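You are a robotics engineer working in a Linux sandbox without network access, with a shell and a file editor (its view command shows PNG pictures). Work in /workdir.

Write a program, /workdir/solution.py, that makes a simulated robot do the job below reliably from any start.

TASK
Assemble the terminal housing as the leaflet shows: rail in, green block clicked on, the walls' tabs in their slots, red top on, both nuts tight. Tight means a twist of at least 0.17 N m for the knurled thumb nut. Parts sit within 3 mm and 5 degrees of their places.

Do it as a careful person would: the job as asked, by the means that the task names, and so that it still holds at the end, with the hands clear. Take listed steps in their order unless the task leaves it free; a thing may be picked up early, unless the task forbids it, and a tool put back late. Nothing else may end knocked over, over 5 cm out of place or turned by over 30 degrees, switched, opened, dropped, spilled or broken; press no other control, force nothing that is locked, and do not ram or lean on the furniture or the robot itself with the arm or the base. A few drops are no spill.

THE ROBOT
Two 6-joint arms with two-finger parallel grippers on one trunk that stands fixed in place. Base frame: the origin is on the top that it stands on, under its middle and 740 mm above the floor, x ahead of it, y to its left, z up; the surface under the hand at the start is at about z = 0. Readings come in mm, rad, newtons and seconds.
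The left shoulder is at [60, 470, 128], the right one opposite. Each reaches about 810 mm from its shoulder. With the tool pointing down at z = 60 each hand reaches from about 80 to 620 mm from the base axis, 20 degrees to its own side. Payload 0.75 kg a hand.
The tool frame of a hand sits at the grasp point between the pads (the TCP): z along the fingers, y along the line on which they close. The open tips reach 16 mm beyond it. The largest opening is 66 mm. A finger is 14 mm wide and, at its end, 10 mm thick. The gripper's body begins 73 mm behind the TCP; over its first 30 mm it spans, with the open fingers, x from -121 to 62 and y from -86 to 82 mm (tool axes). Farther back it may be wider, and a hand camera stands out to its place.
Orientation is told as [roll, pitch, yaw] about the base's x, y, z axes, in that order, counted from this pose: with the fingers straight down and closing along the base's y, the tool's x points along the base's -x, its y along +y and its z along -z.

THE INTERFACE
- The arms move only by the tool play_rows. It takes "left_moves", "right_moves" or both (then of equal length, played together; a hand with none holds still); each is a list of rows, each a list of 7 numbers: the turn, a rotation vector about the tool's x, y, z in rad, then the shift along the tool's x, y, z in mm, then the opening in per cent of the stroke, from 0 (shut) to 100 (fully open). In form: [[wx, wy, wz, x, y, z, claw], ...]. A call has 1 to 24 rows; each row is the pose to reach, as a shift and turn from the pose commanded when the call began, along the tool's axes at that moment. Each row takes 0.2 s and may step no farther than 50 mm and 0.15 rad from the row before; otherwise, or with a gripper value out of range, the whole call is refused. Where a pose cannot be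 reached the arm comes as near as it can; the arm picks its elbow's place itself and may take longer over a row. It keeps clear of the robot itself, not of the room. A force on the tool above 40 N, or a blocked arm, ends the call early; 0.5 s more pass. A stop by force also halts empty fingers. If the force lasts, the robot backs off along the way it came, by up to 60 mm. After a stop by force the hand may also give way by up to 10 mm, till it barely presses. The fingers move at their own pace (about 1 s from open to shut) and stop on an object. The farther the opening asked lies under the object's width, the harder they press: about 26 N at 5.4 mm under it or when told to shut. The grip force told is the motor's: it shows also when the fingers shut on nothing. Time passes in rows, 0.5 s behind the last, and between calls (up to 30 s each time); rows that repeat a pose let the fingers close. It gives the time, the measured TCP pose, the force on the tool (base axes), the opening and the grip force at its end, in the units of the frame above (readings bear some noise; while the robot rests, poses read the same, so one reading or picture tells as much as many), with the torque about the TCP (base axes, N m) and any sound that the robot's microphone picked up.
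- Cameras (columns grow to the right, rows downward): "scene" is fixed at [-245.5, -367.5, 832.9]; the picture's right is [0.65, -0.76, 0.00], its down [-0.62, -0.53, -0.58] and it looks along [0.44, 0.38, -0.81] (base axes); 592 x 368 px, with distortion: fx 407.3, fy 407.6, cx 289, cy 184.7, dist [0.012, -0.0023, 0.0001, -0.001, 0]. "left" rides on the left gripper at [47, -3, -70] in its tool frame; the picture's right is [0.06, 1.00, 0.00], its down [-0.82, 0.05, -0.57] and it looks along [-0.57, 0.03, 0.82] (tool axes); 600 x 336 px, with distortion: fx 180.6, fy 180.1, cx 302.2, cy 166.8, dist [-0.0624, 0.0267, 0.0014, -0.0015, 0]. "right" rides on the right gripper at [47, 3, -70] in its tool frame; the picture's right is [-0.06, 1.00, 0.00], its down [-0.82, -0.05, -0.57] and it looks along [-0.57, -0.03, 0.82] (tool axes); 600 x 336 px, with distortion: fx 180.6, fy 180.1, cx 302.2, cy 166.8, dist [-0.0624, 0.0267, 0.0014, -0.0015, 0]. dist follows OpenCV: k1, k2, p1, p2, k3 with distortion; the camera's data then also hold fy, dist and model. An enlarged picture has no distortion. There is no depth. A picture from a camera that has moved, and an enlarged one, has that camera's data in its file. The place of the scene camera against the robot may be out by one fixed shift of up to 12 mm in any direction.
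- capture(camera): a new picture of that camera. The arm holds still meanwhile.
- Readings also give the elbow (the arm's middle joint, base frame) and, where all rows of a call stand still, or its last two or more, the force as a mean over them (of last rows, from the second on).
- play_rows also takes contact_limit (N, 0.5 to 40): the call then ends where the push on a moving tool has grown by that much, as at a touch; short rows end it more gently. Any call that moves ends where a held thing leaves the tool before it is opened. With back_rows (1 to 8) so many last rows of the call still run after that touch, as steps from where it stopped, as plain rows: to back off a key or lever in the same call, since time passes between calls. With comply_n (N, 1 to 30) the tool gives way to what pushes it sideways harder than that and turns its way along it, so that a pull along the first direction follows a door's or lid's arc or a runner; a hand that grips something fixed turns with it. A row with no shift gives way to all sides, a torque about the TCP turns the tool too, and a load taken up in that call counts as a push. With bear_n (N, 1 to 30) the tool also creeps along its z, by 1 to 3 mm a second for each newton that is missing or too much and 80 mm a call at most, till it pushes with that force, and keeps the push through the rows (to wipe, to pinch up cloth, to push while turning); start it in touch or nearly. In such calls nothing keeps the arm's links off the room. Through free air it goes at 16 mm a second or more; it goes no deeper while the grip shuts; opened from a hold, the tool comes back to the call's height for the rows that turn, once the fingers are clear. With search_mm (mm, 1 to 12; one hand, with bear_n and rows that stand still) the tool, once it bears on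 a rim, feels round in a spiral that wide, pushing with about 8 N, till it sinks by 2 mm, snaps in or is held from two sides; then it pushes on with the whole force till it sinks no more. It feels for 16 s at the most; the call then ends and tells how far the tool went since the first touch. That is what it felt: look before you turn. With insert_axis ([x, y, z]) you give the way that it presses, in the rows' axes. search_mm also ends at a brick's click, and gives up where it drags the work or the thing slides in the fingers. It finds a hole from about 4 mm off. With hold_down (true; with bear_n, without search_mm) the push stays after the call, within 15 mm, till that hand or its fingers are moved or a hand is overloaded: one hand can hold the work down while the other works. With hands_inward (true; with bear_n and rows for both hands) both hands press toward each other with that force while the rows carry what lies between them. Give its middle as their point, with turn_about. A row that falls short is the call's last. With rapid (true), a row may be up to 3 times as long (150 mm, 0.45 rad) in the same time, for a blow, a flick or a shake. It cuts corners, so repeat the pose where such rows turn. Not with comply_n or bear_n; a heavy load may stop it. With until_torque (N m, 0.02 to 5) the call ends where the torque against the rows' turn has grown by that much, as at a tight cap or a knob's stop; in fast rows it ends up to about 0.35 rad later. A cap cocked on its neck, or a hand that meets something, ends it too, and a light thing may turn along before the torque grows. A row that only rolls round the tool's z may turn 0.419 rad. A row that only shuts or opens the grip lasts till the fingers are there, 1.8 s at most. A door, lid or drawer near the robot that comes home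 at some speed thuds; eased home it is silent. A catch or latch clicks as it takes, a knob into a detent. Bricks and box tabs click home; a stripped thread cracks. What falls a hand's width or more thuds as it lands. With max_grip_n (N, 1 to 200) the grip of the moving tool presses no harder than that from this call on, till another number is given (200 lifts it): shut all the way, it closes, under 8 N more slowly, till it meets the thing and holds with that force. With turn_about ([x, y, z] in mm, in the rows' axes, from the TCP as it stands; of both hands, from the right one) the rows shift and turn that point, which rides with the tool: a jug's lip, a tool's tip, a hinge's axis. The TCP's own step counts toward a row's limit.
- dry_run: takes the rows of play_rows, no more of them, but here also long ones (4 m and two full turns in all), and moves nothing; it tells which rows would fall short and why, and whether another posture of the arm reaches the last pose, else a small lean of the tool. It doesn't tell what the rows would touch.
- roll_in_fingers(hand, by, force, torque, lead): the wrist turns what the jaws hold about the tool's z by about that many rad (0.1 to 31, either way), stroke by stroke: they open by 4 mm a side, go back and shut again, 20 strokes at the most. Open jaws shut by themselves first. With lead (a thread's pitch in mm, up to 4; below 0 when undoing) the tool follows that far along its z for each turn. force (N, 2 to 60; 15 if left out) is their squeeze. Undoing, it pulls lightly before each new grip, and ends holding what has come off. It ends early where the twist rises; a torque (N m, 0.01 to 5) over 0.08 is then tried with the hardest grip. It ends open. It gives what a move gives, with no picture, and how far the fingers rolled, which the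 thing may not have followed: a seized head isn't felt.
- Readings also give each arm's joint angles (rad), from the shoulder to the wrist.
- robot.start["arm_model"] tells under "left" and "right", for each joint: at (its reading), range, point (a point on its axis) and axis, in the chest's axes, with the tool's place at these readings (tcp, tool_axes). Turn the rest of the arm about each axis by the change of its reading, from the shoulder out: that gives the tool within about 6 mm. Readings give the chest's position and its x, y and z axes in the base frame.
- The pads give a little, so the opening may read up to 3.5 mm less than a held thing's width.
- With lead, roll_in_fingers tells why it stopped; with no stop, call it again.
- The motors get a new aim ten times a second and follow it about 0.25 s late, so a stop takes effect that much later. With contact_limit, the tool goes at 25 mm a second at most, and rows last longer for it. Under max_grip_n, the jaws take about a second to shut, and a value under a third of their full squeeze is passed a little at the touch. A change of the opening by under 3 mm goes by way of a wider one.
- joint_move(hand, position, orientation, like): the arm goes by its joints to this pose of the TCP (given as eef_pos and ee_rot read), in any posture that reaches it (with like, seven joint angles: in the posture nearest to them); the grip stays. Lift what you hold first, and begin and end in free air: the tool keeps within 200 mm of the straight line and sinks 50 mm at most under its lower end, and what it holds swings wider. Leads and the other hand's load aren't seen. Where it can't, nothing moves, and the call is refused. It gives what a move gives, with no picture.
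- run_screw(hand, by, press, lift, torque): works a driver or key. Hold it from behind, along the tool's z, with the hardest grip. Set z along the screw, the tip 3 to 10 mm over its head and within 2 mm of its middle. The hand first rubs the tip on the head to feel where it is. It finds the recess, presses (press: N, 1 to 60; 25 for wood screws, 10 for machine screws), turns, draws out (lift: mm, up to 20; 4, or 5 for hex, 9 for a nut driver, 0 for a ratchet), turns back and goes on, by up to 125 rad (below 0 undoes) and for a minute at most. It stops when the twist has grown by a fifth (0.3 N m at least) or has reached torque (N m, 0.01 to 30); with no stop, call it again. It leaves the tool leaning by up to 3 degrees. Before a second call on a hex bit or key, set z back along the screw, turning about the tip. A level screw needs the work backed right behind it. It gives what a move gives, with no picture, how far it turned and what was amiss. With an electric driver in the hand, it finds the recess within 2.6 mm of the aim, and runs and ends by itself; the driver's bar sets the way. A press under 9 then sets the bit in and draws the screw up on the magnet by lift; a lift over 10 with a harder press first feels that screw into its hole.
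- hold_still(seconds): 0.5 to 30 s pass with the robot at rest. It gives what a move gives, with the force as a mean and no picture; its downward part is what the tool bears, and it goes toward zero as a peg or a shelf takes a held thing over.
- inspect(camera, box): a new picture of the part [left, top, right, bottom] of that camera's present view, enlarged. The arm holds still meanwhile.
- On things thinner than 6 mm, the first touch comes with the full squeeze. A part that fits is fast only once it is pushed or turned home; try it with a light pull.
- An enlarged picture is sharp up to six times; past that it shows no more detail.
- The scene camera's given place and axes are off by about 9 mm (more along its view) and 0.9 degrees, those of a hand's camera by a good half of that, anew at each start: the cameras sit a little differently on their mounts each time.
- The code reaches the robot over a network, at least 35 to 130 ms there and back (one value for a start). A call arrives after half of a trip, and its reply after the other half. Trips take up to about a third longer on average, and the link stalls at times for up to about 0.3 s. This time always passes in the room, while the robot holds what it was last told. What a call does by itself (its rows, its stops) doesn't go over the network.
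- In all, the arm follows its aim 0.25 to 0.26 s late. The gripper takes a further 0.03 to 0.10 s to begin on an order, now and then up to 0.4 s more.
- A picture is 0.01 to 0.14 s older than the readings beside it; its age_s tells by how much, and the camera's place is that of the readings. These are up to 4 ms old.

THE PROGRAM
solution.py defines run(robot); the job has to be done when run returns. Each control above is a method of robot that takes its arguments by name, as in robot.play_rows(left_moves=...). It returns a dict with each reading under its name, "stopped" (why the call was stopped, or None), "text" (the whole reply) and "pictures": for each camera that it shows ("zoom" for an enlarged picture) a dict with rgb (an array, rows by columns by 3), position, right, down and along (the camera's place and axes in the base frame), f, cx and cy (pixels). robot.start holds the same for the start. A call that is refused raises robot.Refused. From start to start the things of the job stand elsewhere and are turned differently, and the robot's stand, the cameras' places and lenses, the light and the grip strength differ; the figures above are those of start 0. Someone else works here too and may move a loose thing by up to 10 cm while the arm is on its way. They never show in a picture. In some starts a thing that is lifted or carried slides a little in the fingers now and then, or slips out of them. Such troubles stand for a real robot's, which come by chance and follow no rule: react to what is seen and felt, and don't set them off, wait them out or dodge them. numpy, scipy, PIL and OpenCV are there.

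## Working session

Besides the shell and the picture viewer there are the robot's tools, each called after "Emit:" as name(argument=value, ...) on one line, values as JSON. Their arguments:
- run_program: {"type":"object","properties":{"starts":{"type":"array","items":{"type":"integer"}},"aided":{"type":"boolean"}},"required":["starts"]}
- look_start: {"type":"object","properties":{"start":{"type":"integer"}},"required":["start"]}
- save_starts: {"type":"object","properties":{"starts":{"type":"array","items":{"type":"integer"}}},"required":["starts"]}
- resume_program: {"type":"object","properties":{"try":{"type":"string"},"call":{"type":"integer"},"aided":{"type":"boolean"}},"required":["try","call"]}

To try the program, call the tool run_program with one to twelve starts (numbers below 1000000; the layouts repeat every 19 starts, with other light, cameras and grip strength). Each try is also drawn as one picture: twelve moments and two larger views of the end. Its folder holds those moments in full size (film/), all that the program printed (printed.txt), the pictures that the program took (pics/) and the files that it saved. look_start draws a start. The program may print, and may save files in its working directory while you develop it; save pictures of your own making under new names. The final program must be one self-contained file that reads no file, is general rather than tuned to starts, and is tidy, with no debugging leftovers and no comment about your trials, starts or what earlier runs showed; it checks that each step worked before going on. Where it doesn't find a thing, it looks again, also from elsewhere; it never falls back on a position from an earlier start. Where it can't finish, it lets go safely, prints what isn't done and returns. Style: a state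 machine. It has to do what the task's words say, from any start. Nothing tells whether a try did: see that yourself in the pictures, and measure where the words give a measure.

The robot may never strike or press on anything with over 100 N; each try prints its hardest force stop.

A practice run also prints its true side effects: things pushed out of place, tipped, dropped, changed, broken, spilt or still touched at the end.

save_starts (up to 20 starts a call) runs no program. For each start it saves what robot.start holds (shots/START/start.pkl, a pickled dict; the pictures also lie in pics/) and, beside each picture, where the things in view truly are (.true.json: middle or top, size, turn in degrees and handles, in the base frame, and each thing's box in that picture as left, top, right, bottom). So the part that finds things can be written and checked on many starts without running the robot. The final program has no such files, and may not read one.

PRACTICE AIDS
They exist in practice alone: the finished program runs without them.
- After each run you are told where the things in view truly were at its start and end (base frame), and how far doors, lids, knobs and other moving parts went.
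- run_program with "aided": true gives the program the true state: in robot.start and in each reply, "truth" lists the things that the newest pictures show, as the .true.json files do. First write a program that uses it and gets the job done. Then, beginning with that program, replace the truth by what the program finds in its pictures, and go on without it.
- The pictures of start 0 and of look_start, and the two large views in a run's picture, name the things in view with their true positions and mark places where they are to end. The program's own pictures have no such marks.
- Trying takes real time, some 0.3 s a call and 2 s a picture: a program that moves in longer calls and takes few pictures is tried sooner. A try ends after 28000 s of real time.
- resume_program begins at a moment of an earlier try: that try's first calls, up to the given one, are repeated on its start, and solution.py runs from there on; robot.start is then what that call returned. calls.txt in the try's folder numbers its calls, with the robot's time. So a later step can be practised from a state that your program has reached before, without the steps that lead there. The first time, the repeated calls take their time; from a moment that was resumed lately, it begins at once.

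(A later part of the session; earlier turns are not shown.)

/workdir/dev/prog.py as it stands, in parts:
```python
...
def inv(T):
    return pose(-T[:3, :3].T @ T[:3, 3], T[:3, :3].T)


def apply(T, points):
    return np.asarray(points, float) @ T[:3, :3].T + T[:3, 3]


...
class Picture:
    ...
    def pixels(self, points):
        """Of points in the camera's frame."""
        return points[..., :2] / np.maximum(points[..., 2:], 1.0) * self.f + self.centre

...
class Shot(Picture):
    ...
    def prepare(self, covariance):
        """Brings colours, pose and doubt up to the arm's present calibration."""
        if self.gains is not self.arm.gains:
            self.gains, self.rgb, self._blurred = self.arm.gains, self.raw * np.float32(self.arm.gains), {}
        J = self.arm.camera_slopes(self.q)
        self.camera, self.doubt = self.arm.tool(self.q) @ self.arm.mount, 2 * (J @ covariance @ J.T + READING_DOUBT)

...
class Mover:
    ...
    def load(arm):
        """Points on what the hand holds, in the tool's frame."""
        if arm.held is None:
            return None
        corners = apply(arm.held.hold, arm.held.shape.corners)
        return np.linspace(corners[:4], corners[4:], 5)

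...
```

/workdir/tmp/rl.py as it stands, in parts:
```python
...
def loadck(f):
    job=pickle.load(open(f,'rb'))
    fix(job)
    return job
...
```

View /workdir/tmp/v.png

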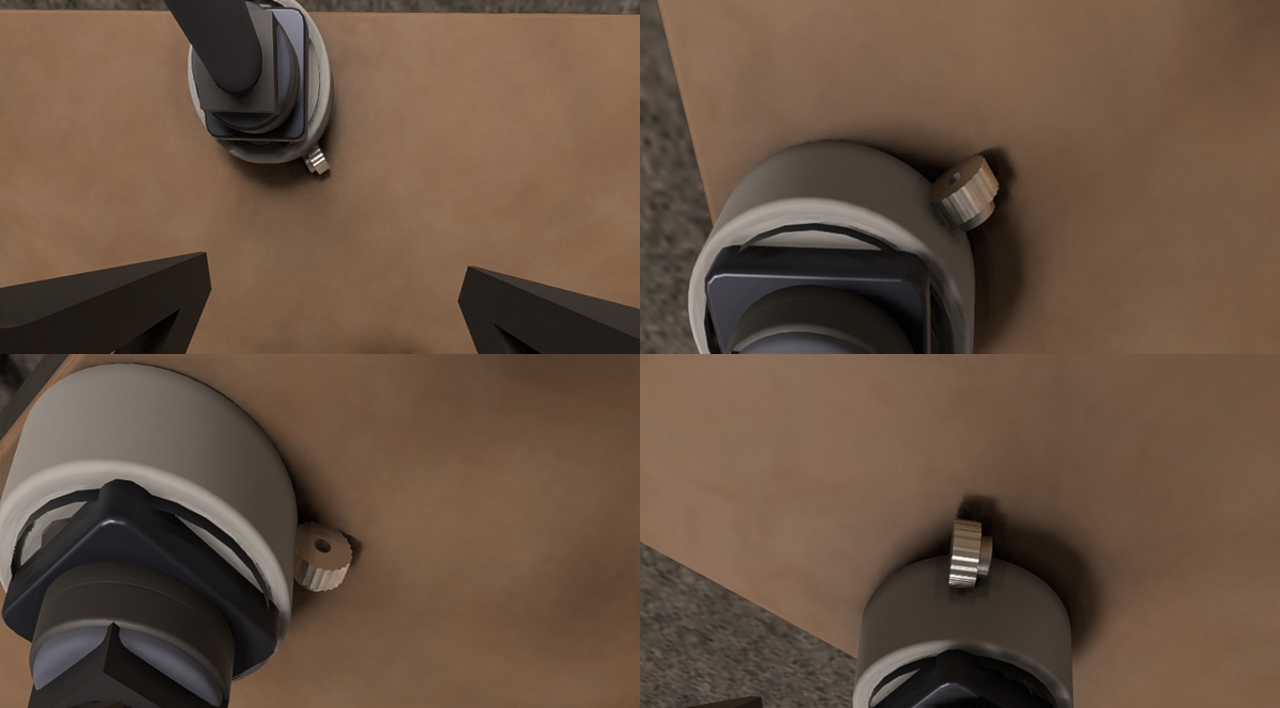

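```bash
cd /workdir; grep -n "GRASPS\|\.lie\b\|\.lies\|FALLEN\|\.fallen" src/[a-f]*.py; sed -n 1,329p src/e_scene.py
```

```text
src/c_parts.py:154:    shape = (nut_shape(TUMBLES[lie][1]) if kind == "nut" else SHAPES[kind]).moved(FALLEN[lie])
src/c_parts.py:159:FALLEN = {lie: upright_frame(lie) for lie in TUMBLES}
src/e_scene.py:68:        self.kind = self.lie = kind
src/e_scene.py:81:        if self.lie == "nut" and np.linalg.norm(hold[:2, 2]) < 5 * DEG:
src/e_scene.py:89:            self.spot = Spot(self.spot.place, shift, 0.001 if self.lie in ROUND else turn)
src/e_scene.py:99:        return SHAPES[self.lie]
src/e_scene.py:112:        return self.lie != self.kind
src/e_scene.py:288:        if part.lie in EDGE_ON:
# --------------------------------------------------------------------------- what is where

OFFSET_DOUBT = np.array([1.2, 0.5, 0.5, 2.5, 2.5, 2.5]) * DEG
MOUNT_DOUBT = np.array([3.0, 3.0, 7.0, 0.4 * DEG, 0.4 * DEG, 0.4 * DEG])
READING_DOUBT = spread(0.35, 0.0015)
FINEST = 3.0          # pixels a mm; finer pictures show more detail than the shapes have
ALONG_PADS = np.array([1, 0, 1, 0, 1, 0])     # the parts of a twist by which a held thing can slide
LEVEL = [0, 1, 5]     # the parts of a twist that keep a thing level on the table


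class Spot:
    """Where a thing stands on the table for as long as nothing moves it."""

    def __init__(self, place, shift, turn):
        self.place = self.guess = flat(*place[:2, 3], yaw_of(place))
        self.guess_doubt = np.array([shift, shift, turn])
        self.covariance = np.diag(self.guess_doubt ** 2)

    def doubt(self):
        doubt = spread((0.3, 0.3, 0.2), 0.002)
        doubt[np.ix_(LEVEL, LEVEL)] += 2 * self.covariance
        return doubt


class Shot(Picture):
    """A hand camera's picture, with the state of the arm that took it."""

    def __init__(self, data, arm):
        super().__init__(data, None, None)
        self.arm, self.q, self.width = arm, arm.q, arm.width
        self.raw, self.gains = self.rgb, None

    def prepare(self, covariance):
        """Brings colours, pose and doubt up to the arm's present calibration."""
        if self.gains is not self.arm.gains:
            self.gains, self.rgb, self._blurred = self.arm.gains, self.raw * np.float32(self.arm.gains), {}
        J = self.arm.camera_slopes(self.q)
        self.camera, self.doubt = self.arm.tool(self.q) @ self.arm.mount, 2 * (J @ covariance @ J.T + READING_DOUBT)

    def fingers(self):
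        return moved_planes(inv(self.arm.mount), finger_solids(self.width))

    def past_fingers(self):
        """1 in the pixels that look past the hand's own fingers, else 0."""
        pixels = np.dstack(np.meshgrid(*(np.arange(2, n, 5) for n in self.size)))
        rays = np.c_[(pixels.reshape(-1, 2) - self.centre) / self.f, np.ones(pixels.size // 2)]
        covered = hidden(300 * rays, np.zeros(3), self.fingers()).reshape(pixels.shape[:2]).astype(np.uint8)
        return 1 - cv2.resize(cv2.dilate(covered, np.ones((3, 3))), tuple(self.size), interpolation=cv2.INTER_NEAREST)


class Sighting:
    """A camera's pose against a spot, as a picture tells it."""

    def __init__(self, shot, spot, camera, information, gradient):
        self.arm, self.q, self.spot, self.camera = shot.arm, shot.q, spot, camera
        soften = np.linalg.inv(2 * np.eye(6) + information @ READING_DOUBT)
        values, vectors = np.linalg.eigh(soften @ information)
        root = np.sqrt(np.maximum(values, 1e-6))
        self.scale, self.target = root[:, None] * vectors.T, vectors.T @ soften @ gradient / root


class Part:
    """A part stands at a spot, is held by an arm, has a seat on the base, lies astray in any other
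    pose, or is lost. While it is `missing`, its place is only a hint."""

    def __init__(self, kind):
        self.kind = self.lie = kind
        self.spot = self.arm = self.hold = self.seat = self.astray = None
        self.missing, self.done = True, False

    def put(self, spot=None, arm=None, hold=None, seat=None, astray=None):
        if self.arm:
            self.arm.held = None
        self.spot, self.arm, self.hold, self.seat, self.astray = spot, arm, hold, seat, astray
        if arm:
            arm.held = self

    def set_hold(self, hold):
        """Pictures tell little of a nut's tilt, so a small one is taken for none."""
        if self.lie == "nut" and np.linalg.norm(hold[:2, 2]) < 5 * DEG:
            turn = rot(Z * yaw_of(hold[:3, :3] @ TOOL_DOWN)) @ TOOL_DOWN
            hold = pose(apply(hold, 15 * Z) - 15 * turn[:, 2], turn)
        self.hold = hold

    def loosen(self, shift, turn):
        """Allows for the part having moved by about this much since it was seen."""
        if self.spot:
            self.spot = Spot(self.spot.place, shift, 0.001 if self.lie in ROUND else turn)

    def play(self, slack):
        """How far the part may be from its seat, as a covariance."""
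        if self.kind == "nut":
            return spread((0.6, 0.6, 3.0), 0.01)
        return spread((1.3, 1.3, 0.4), (0.002, 0.002, 0.015)) if self.done else spread(2.0 * slack, 0.025 * slack)

    @property
    def shape(self):
        return SHAPES[self.lie]

    @property
    def size(self):
        """How far the part reaches from its middle, however it lies."""
        return np.linalg.norm(np.ptp(self.shape.corners, axis=0)) / 2

    @property
    def lies(self):
        return [lie for lie in SHAPES if lie.startswith(self.kind)]

    @property
    def fallen(self):
        return self.lie != self.kind

    @property
    def loose(self):
        return self.spot is not None or self.astray is not None

    @property
    def lost(self):
        return not self.loose and self.arm is None and self.seat is None


def finger_solids(width):
    """The fingers and the gripper's rail, a little enlarged, in the tool's frame."""
    solids = [box_planes(np.array([-30, -88, -125]), np.array([30, 88, -80]))]
    for side in (-1, 1):
        planes = np.array([[0, -side, 0, width / 2 - 1.5], [0, side, 0.36, -width / 2 - 17.5], [1, 0, 0.37, -14.5],
                           [-1, 0, 0.37, -14.5], [0, 0, 1, -TIP - 1.5], [0, 0, -1, -75]], float)
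        solids.append(planes / np.linalg.norm(planes[:, :3], axis=1)[:, None])
    return np.array(solids)


class Look:
    """Pictures of one moment, with all known parts in a fit to them. The base counts as one
    body with what is fitted to it, but for the part `apart`."""

    def __init__(self, scene, *shots, apart=None, slack=1.0):
        self.bodies, by_arm = {}, {shot.arm: shot for shot in shots}
        screens = [(shot, shot.fingers()) for shot in shots]
        screens += [(None, moved_planes(arm.tool(), finger_solids(arm.width)))
                    for arm in scene.arms if arm not in by_arm]
        for shot in shots:
            shot.prepare(scene.covariance[shot.arm])
        for part in scene.parts:
            if part.spot:
                shape = scene.assembly(apart) if part is scene.base else part.shape
                self.bodies[part] = Body(shape, part.spot.place, part.spot.doubt())
            elif part.arm:
                carry = adjoint(inv(part.hold))
                doubt = carry @ spread((2.5 * slack, 1.5, 2.5 * slack), (0.02, 0.03 * slack, 0.02)) @ carry.T
                self.bodies[part] = Body(part.shape, scene.place(part), doubt, by_arm.get(part.arm))
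            elif part.loose:
                self.bodies[part] = Body(part.shape, part.astray, spread(3.0 * slack, 0.04 * slack))
            elif part is apart:
                self.bodies[part] = Body(part.shape, scene.place(part), part.play(slack), self.bodies[scene.base])
        self.fit = Fit(shots, self.bodies.values(), screens)

    def find(self, part, shot, least=0.65):
        """Fits a part to a picture and gives the share of its edges that show; takes a poor fit back."""
        before = self.fit.state()
        self.fit.add(shot, self.bodies[part])
        share, count = self.fit.support(shot, self.bodies[part])
        if share < least or count < 15:
            self.fit.restore(before)
            return 0.0
        return share

    def in_view(self, part, shot):
        """How many of the part's edge points the picture should show."""
        return len(self.fit.edges(shot, self.bodies[part]).pixel)

    def place(self, part):
        return self.bodies[part].place

    def between(self, first, second):
        return inv(self.place(first)) @ self.place(second)

    def from_tool(self, part, shot):
        """The part's pose in the frame of the tool whose camera took the picture."""
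        return shot.arm.mount @ inv(shot.camera) @ self.place(part)

    def sighting(self, part, shot):
        body = self.bodies[part]
        return Sighting(shot, part.spot, inv(body.place) @ shot.camera, *self.fit.evidence(shot, body))


class Scene:
    """The parts' places and the arms' calibration, both drawn from all sightings so far."""

    def __init__(self, arms):
        self.arms, self.sightings = arms, []
        self.parts = [Part(kind) for kind in ("base", "leaflet", "rail", "block", "wall", "wall", "top", "nut", "nut")]
        self.base, self.leaflet = self.parts[:2]
        self.covariance = {arm: np.diag(np.r_[OFFSET_DOUBT, MOUNT_DOUBT] ** 2) for arm in arms}

    def other(self, arm):
        return self.arms[1 - self.arms.index(arm)]

    def place(self, part):
        if part.arm:
            return part.arm.tool() @ part.hold
        if part.seat is not None:
            return self.base.spot.place @ part.seat
        return part.spot.place if part.spot else part.astray

    def assembly(self, but=None):
        shape = self.base.shape
        for part in self.parts:
            if part.seat is not None and part is not but:
                shape = shape.joined(part.shape.moved(part.seat))
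        return shape.touched(but.shape.moved(inv(self.base.spot.place) @ self.place(but))) if but else shape

    def pin(self):
        """From now on all places count from the base as it stands, since only those against it matter."""
        spot = self.base.spot
        spot.guess, spot.guess_doubt = spot.place, np.array([0.2, 0.2, 0.001])
        self.learn()

    def learn(self, sighting=None):
        """Adds a sighting and solves anew for joint offsets, camera mounts and spots."""
        if sighting:
            self.sightings.append(sighting)
        spots = list({id(s.spot): s.spot for s in self.sightings}.values())
        slot = {id(arm): slice(12 * i, 12 * i + 12) for i, arm in enumerate(self.arms)}
        slot.update({id(spot): slice(24 + 3 * i, 27 + 3 * i) for i, spot in enumerate(spots)})
        weights = np.concatenate([OFFSET_DOUBT, MOUNT_DOUBT] * 2 + [spot.guess_doubt for spot in spots]) ** -2.0
        for turn in range(3):
            away = [np.r_[arm.offsets, to_twist(inv(arm.given_mount) @ arm.mount)] for arm in self.arms]
            away += [to_twist(inv(spot.guess) @ spot.place)[LEVEL] for spot in spots]
            H, g = np.diag(weights), -weights * np.concatenate(away)
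            for s in self.sightings:
                camera = inv(s.spot.place) @ s.arm.tool(s.q) @ s.arm.mount
                J = np.zeros((6, len(g)))
                J[:, slot[id(s.arm)]] = s.scale @ s.arm.camera_slopes(s.q)
                J[:, slot[id(s.spot)]] = -s.scale @ adjoint(inv(camera))[:, LEVEL]
                miss = s.target - s.scale @ to_twist(inv(s.camera) @ camera)
                trust = 1.0 if turn == 0 and s is sighting else 1 / (1 + miss @ miss / 25)
                H, g = H + trust * J.T @ J, g + trust * J.T @ miss
            covariance = np.linalg.inv(H)
            step = covariance @ g
            for arm in self.arms:
                own = slot[id(arm)]
                arm.offsets, arm.mount = arm.offsets + step[own][:6], arm.mount @ from_twist(step[own][6:])
                self.covariance[arm] = covariance[own, own]
            for spot in spots:
                own = slot[id(spot)]
                spot.place, spot.covariance = spot.place @ flat(*step[own]), covariance[own, own]

    def shoot(self, arm, points=None, margin=15.0):
        """A picture from that hand, enlarged round these points; without them, its clear upper half."""
        camera, lens = arm.tool() @ arm.mount, arm.lens
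        box = np.array([0.25, 0.0, 0.75, 0.5]) * np.tile(lens["size"], 2)
        if points is not None:
            seen = apply(inv(camera), points)
            rays = np.clip(seen[:, :2] / np.maximum(seen[:, 2:], 20), -1.5, 1.5)
            r2 = (rays ** 2).sum(1)[:, None]
            bent = rays * (1 + lens["dist"][0] * r2 + lens["dist"][1] * r2 ** 2)
            pixels = bent * lens["f"] + (lens["cx"], lens["cy"])
            low, high = np.clip([pixels.min(0), pixels.max(0)], 0, lens["size"])
            scale = lens["f"] / max(seen[:, 2].mean(), 60)
            share = max(((high - low + 2 * margin * scale) / lens["size"]).max(), scale / FINEST)
            half = np.clip(share, 1 / 6, 0.8) * lens["size"] / 2
            middle = np.clip((low + high) / 2, half, lens["size"] - half)
            box = np.r_[middle - half, middle + half]
        return Shot(arm.link.picture(arm.name, box), arm)

    def corners(self, part):
        return apply(self.place(part), part.shape.corners)

    def check(self, arm, part, margin=15.0):
        """Whether a part that is loose or in the other hand is seen in its place; learns from it if so."""
        shot = self.shoot(arm, self.corners(part), margin)
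        look = Look(self, shot)
        share = look.find(part, shot, 0.85 if part.arm else 0.65)
        note("check", part.kind, arm.name, share, to_twist(inv(self.place(part)) @ arm.tool() @ look.from_tool(part, shot)) * [1, 1, 1, 57, 57, 57])
        keep(look, share < 0.8)
        if share and part.spot:
            self.learn(look.sighting(part, shot))
        elif share and part.arm:
            part.hold = inv(part.arm.tool()) @ arm.tool() @ look.from_tool(part, shot)
        elif share:
            part.astray = arm.tool() @ look.from_tool(part, shot)
        return share > 0

    def check_hold(self, arm):
        """Sets the hold anew from the hand's own picture. A wall that it sees edge-on tells nothing."""
        part = arm.held
        if part.lie in EDGE_ON:
            return
        shot = self.shoot(arm, self.corners(part), 25.0)
        best_merit, best = 0.0, part.hold
        for slack in (1, 3, 6):
            look = Look(self, shot, slack=slack)
            merit = look.find(part, shot) - 0.02 * slack
            if merit > best_merit:
                best_merit, best = merit, look.from_tool(part, shot)
            if best_merit > 0.83:
                break
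        note("hold", part.kind, best_merit, to_twist(best @ inv(part.hold)) * [1, 1, 1, 57, 57, 57])
        keep(look, best_merit < 0.83)
        part.set_hold(from_twist(to_twist(best @ inv(part.hold)) * ALONG_PADS) @ part.hold)

    def relate(self, part, arms):
        """The pose on the base of a held or seated part, from these hands' pictures; None if it doesn't
        show. The base is marked as missing where it doesn't show."""
        base, points = self.base, np.r_[self.corners(part), self.corners(self.base)[::2]]
        shots, spot = [self.shoot(arm, points, 10.0) for arm in arms], self.base.spot
        best_merit, best = -1.0, None
        for slack in (1, 3, 6):
            look = Look(self, *shots, apart=part, slack=slack)
            shares = np.array([[look.find(base, shot, 0.52), look.find(part, shot, 0.6)] for shot in shots])
            for row, shot in zip(shares, shots):
                if shares[:, 1].any() and not row[0]:
                    row[0] = look.find(base, shot, 0.52)
            note("relate", part.kind, slack, shares[:, 0] * 100, shares[:, 1] * 100, to_twist(inv(inv(spot.place) @ self.place(part)) @ look.between(base, part)) * [1, 1, 1, 57, 57, 57], "base", to_twist(inv(spot.place) @ look.place(base))[LEVEL] * [1, 1, 57])
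            merit = shares.sum() + 2 * shares.max(axis=0).sum() - 0.05 * slack
            if merit > best_merit:
                best_merit, best = merit, (look, look.fit.state(), shares, base.spot)
            if shares[:, 0].max() > 0.65 and (shares[:, 1].min() if slack == 1 else shares[0, 1]) > 0.8:
                break
            base.loosen(5.0, 0.05)
        look, state, shares, base.spot = best
        look.fit.restore(state)
        keep(look, True)
        base.missing = not shares[:, 0].any()
        for shot, share in zip(shots, shares[:, 0]):
            if share:
                self.learn(look.sighting(base, shot))
        return look.between(base, part) if shares.any(axis=0).all() else None
```

```bash
cd /workdir; cat dev/harness.py; ls dev tmp | head -120; cat src/a_geom.py | sed -n 60,124p
```

```text
import pickle,os,sys,json,time,traceback,numpy as np,cv2
import prog
from prog import *
np.set_printoptions(precision=1,suppress=True,linewidth=220)
CALLS=[0]
class Counting:
    def __init__(s,r): s._r=r; s.start=r.start; s.Refused=r.Refused
    def __getattr__(s,n):
        f=getattr(s._r,n)
        def g(**k):
            CALLS[0]+=1; r=f(**k)
            if 'truth' in r and r['truth']: TRUTH[0]=r['truth']
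            return r
        return g
TRUTH=[None]
def fmt(w):
    if isinstance(w,(float,np.floating)): return '%.2f'%w
    if isinstance(w,(list,tuple)): return '['+' '.join(fmt(x) for x in w)+']'
    if isinstance(w,np.ndarray): return '['+' '.join('%.1f'%x for x in w.ravel())+']'
    return str(w)
LOG=[]
def note(*w):
    if w and w[0]=='!!' and not isinstance(w[2],(Setback,Blocked)): w=w+(traceback.format_exc(),)
    line=f'{CALLS[0]} '+' '.join(fmt(x) for x in w); LOG.append(line); open('notes.txt','a').write(line+'\n')
prog.note=note
def keep(look,wanted):
    if wanted: draw(look,f'look_{CALLS[0]:03d}.jpg')
prog.keep=keep
prog.Link.__getstate__=lambda s:{'readings':{k:v for k,v in s.readings.items() if k!='pictures'},'sounds':s.sounds}
def draw(look,name):
    ims=[]
    for pic in look.fit.pictures:
        im=cv2.resize(np.clip(pic.rgb,0,255).astype(np.uint8)[:,:,::-1],None,fx=1.5,fy=1.5,interpolation=cv2.INTER_CUBIC)
        for b in look.fit.bodies:
            if not any(p is pic and x is b for p,x in look.fit.pairs): continue
            E=look.fit.edges(pic,b)
            if not len(E.pixel): continue
            o,c=E.match(pic,2.5)
            for u,oo,cc in zip(E.pixel,o,c):
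                cv2.circle(im,tuple(int(x) for x in np.round(((u+.5)*1.5-.5)*16)),14,(0,255,0) if abs(oo)<1 and cc>.3 else (255,0,255),-1,cv2.LINE_AA,4)
        ims.append(im)
    cv2.imwrite(name,np.hstack(ims))
def checkpoint(job):
    look=job.__dict__.pop('look',None)
    if look: draw(look,f'look_{CALLS[0]:03d}.jpg')
    pickle.dump(job,open(f'ck_{CALLS[0]:03d}_{job.state.name}.pkl','wb'))
def start(robot,ck=None):
    r=Counting(robot)
    if ck:
        job=pickle.load(open(ck,'rb')); job.scene.arms[0].link.robot=r; CALLS[0]=int(os.path.basename(ck).split('_')[1])
        fix(job)
        return job
    return Job(r)
def drive(job,until=None):
    try:
        while job.state is not State.DONE:
            job.step(); checkpoint(job)
            p=job.plan
            note('==',job.state.name,*( (p.part.kind,p.arm.name,p.cost,'stage' if p.seat is None else '') if p and job.state is State.FETCH else ()))
            if until and until(job): break
    except Exception:
        note(traceback.format_exc())
        if 'look' in job.__dict__: draw(job.look,f'look_{CALLS[0]:03d}.jpg')

_follow=Arm.follow
def follow(s,path,learn=True):
    s._q0=s.q; s._n=len(path); return _follow(s,path,learn)
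_learn=Arm.learn
def learn(s,goal,way):
    open('moves.txt','a').write(json.dumps([s.name,s._n,s._q0.tolist(),goal.tolist(),s.q.tolist(),np.array(way,float).tolist(),s.aim_for(goal,way).tolist(),s.sag(goal).tolist()])+'\n'); _learn(s,goal,way)
Arm.follow=follow; Arm.learn=learn
def fix(job):
    for p in job.scene.parts:
        p.__dict__.pop('shape',None); p.__dict__.setdefault('lie',p.kind)
def keep(look,wanted):
    if wanted is None: pickle.dump(look,open(f'ident_{CALLS[0]:03d}.pkl','wb'))
    elif wanted: draw(look,f'look_{CALLS[0]:03d}.jpg')
prog.keep=keep
dev:
__pycache__
base0.py
devkit.py
exp1.py
exp2.py
exp3.py
harness.py
kin0.py
load.py
plot.py
prog.py
sab.py
stub.py
tight.py
tight2.py

tmp:
a.png
a_123_rail_over.png
a_928_nut_on_rim.png
an.py
b.png
base.png
block.png
c1.py
c2.py
c3.py
cal.pkl
chk.py
d1.py
dg.png
dg.py
dg2.py
dg3.py
dg4.py
dg5.py
e1.py
e2.py
e3.py
e30.py
e31.py
e32.py
e33.py
e4.py
e5.py
e6.py
e7.py
ed.py
end034.txt
f1.py
fr.py
fr2.py
fr3.py
g1.py
g2.py
g3.py
gap.py
geo.py
lay.py
lint.py
m.png
m.py
m0.png
m10.png
mont.py
n1.py
n2.py
n3.py
n4.py
n5.py
n6.py
o.jpg
o_1.jpg
o_100.jpg
o_9.jpg
p.py
p1.py
p2.py
p3.py
rail.png
rel.py
res.sh
rl.py
rows.npy
s1.py
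shapes_p.py
sim.py
slides.py
sum.py
t1.py
t2.py
t3.py
t4.py
t4a.txt
t4b.txt
th.py
th2.py
th3.py
top.png
turn.txt
v.png
v1.png
v1.py
v2.py
v3.py
v4.py
v5.py
v6.py
w1.py
w2.py
w3.py
w4.py
wall.png
    return pose(-T[:3, :3].T @ T[:3, 3], T[:3, :3].T)


def apply(T, points):
    return np.asarray(points, float) @ T[:3, :3].T + T[:3, 3]


def from_twist(twist):
    return pose(twist[:3], rot(twist[3:]))


def to_twist(T):
    return np.r_[T[:3, 3], rotvec(T[:3, :3])]


def adjoint(T):
    A = np.zeros((6, 6))
    A[:3, :3] = A[3:, 3:] = T[:3, :3]
    A[:3, 3:] = np.cross(T[:3, 3], T[:3, :3].T).T
    return A


def unit(v):
    v = np.asarray(v, float)
    return v / np.maximum(np.linalg.norm(v, axis=-1, keepdims=True), 1e-9)


def spread(shift, turn):
    """A pose's covariance from its standard deviations (one number or three for each)."""
    return np.diag(np.r_[np.broadcast_to(shift, 3), np.broadcast_to(turn, 3)].astype(float) ** 2)


def box_planes(low, high):
    """A box as six half-spaces n . p + d <= 0."""
    return np.c_[np.r_[np.eye(3), -np.eye(3)], np.r_[-np.maximum(low, high), np.minimum(low, high)]]


def moved_planes(T, planes):
    normals = planes[..., :3] @ T[:3, :3].T
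    return np.concatenate([normals, planes[..., 3:] - normals @ T[:3, 3:]], axis=-1)


def distance_to(points, solids):
    """About how far each point lies from the nearest of these convex solids."""
    return (np.einsum("...i,mji->...mj", points, solids[..., :3]) + solids[..., 3]).max(axis=-1).min(axis=-1)


def hidden(points, eye, solids):
    """Which points have one of the convex solids between them and the eye."""
    if len(solids) == 0 or len(points) == 0:
        return np.zeros(len(points), bool)
    near = np.einsum("nk,mjk->nmj", points, solids[..., :3]) + solids[..., 3]
    far = solids[..., :3] @ eye + solids[..., 3]
    change = far - near
    change[np.abs(change) < 1e-9] = 1e-9
    share = -near / change
    enter = np.where(change < 0, share, 0).max(axis=2)
    leave = np.where(change > 0, share, 1).min(axis=2)
    return (enter < leave).any(axis=1)


def camera_pose(data):
    """A camera's pose as a picture's data give it."""
    u, _, v = np.linalg.svd(np.array([data["right"], data["down"], data["along"]]).T)
    return pose(data["position"], u @ v)
```

```bash
cd /workdir; cat dev/sab.py; cat tmp/ed.py; cat tmp/res.sh; cat release.py; cat build.py
```

```text
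"""practice only: lets held parts fall on purpose, to test the recovery"""
from harness import *
def drop(job,arm,rng,tilt):
    part=arm.held; T=arm.tool()
    for _ in range(20):
        a=rng.uniform(0,2*math.pi); R=rot(np.array([math.cos(a),math.sin(a),0])*tilt*rng.uniform(.4,1))
        G=pose(T[:3,3]+(0,0,10),R@T[:3,:3]); q=arm.joints_for(G,.05)
        if q is not None and arm.line(G,12) and job.mover.room(arm,q,arm.width,job.mover.load(arm))[0]>6 and apply(G@part.hold,part.shape.corners)[:,2].min()>25:
            arm.glide(G); break
    note('DROP',part.lie,job.scene.place(part)[:3,3],math.acos(job.scene.place(part)[2,2]*.9999)/DEG)
    arm.grip(GRASPS[part.lie].opening+6); arm.grip(0.)
    raise Blocked('the held thing left the tool')
def sabotage(job,seed,where,tilt,kinds):
    rng=np.random.default_rng(seed); left=list(kinds)
    def hook(name):
        f=getattr(job.__class__,name)
        def g(s):
            part=s.plan.part
            if part.kind in left and not part.fallen and s.scene.place(part)[2,3]<130:
                left.remove(part.kind)
                if where=='base':
                    T=s.above_seat(CARRY-s.plan.seat[2,3],rng.uniform(-45,45,2))
                    if part.arm.joints_for(T) is not None: s.travel(part.arm,T,T)
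                drop(s,part.arm,rng,tilt)
            return f(s)
        setattr(job.__class__,name,g)
    hook('bring')
def make(where,tilt,kinds):
    def run(robot):
        job=start(robot); sabotage(job,int(abs(robot.start['left_eef_pos'][0])*10),where,tilt,kinds); drive(job)
    return run
def make2(where,tilt,sets):
    def run(robot):
        seed=int(abs(robot.start['left_eef_pos'][0])*10)
        f='/workdir/tmp/turn.txt'; k=int(open(f).read()); open(f,'w').write(str(k+1))
        job=start(robot); sabotage(job,seed,where,tilt,sets[k%len(sets)]); drive(job)
    return run
def sub(path, old, new, count=1):
    path='/workdir/src/'+path
    s=open(path).read()
    assert s.count(old)>=1, (path, old)
    open(path,'w').write(s.replace(old,new,count))
def between(path, a, b, new):
    path='/workdir/src/'+path
    s=open(path).read()
    i=s.index(a); j=s.index(b,i) if b else len(s)
    open(path,'w').write(s[:i]+new+s[j:])
#!/bin/bash
echo "import sys; sys.path.insert(0,'/workdir/dev')
from harness import *
def run(robot):
    drive(start(robot,'/workdir/runs/$1'))" > /workdir/solution.py
import glob,re,sys
text='\n\n'.join(open(f).read().rstrip('\n')+'\n' for f in sorted(glob.glob('/workdir/src/*.py')))
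text=re.sub(r'def (note|keep)\(.*\):\n    pass\n\n\n','',text)
text=''.join(l for l in text.splitlines(True) if not re.match(r'\s*(note|keep)\(',l))
text=open('/workdir/head.txt').read()+text
compile(text,'solution.py','exec')
open(sys.argv[1] if len(sys.argv)>1 else '/workdir/solution.py','w').write(text)
for i,l in enumerate(text.splitlines(),1):
    if len(l)>120: print('long',i,l[:60])
import glob
text='\n\n'.join(open(f).read().rstrip('\n')+'\n' for f in sorted(glob.glob('/workdir/src/*.py')))
open('/workdir/dev/prog.py','w').write(text)
```

```bash
cd /workdir; cat > tmp/foot.py <<'E'
from rl import *
run='runs/043_start149'
job=loadck(run+'/ck_581_CHOOSE.pkl')
fi,part,shots,point,reach=pickle.load(open(run+'/ident_581.pkl','rb'))
ims=[]
for s in shots:
    s.prepare(fi.scene.covariance[s.arm])
    im=np.clip(s.rgb,0,255).astype(np.uint8)[:,:,::-1].copy()
    for z,r,c in ((0,47,(0,255,0)),(40,47,(0,255,255)),(50,47,(255,0,255))):
        a=np.linspace(0,2*np.pi,90)
        P=np.c_[r*np.cos(a),r*np.sin(a),0*a+z]
        u=s.pixels(apply(inv(s.camera),P))
        for p in u: cv2.circle(im,tuple(int(x) for x in p),1,c,-1)
    ims.append(im)
cv2.imwrite('tmp/v.png',np.vstack([np.hstack(ims[:2]),np.hstack([ims[2],ims[2]*0])]))
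E
PYTHONPATH=tmp python3 tmp/foot.py
```

```text
Traceback (most recent call last):
  File "/workdir/tmp/foot.py", line 1, in <module>
    from rl import *
  File "/workdir/tmp/rl.py", line 2, in <module>
    from harness import *
  File "/workdir/dev/harness.py", line 1, in <module>
    import pickle,os,sys,json,time,traceback,numpy as np,cv2
ModuleNotFoundError: No module named 'cv2'
```

View /workdir/tmp/v.png

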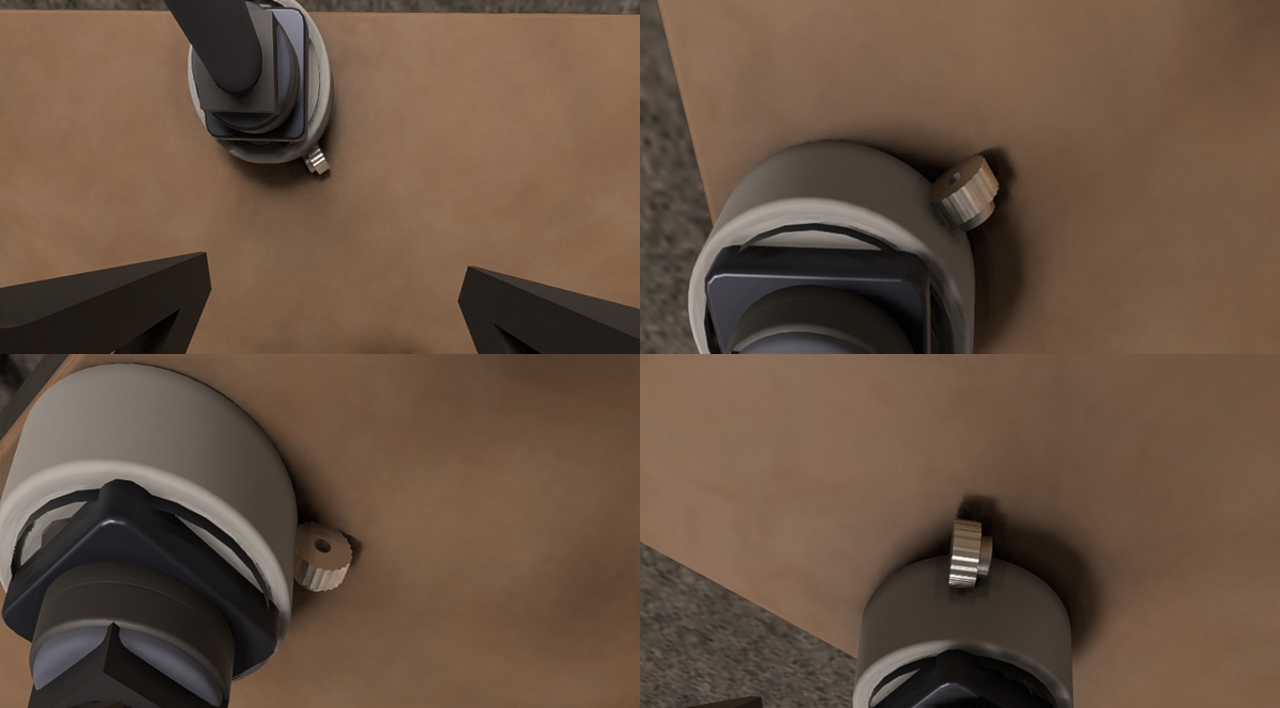

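```bash
cd /workdir; python3 tmp/foot.py
```

```text
(no output)
```

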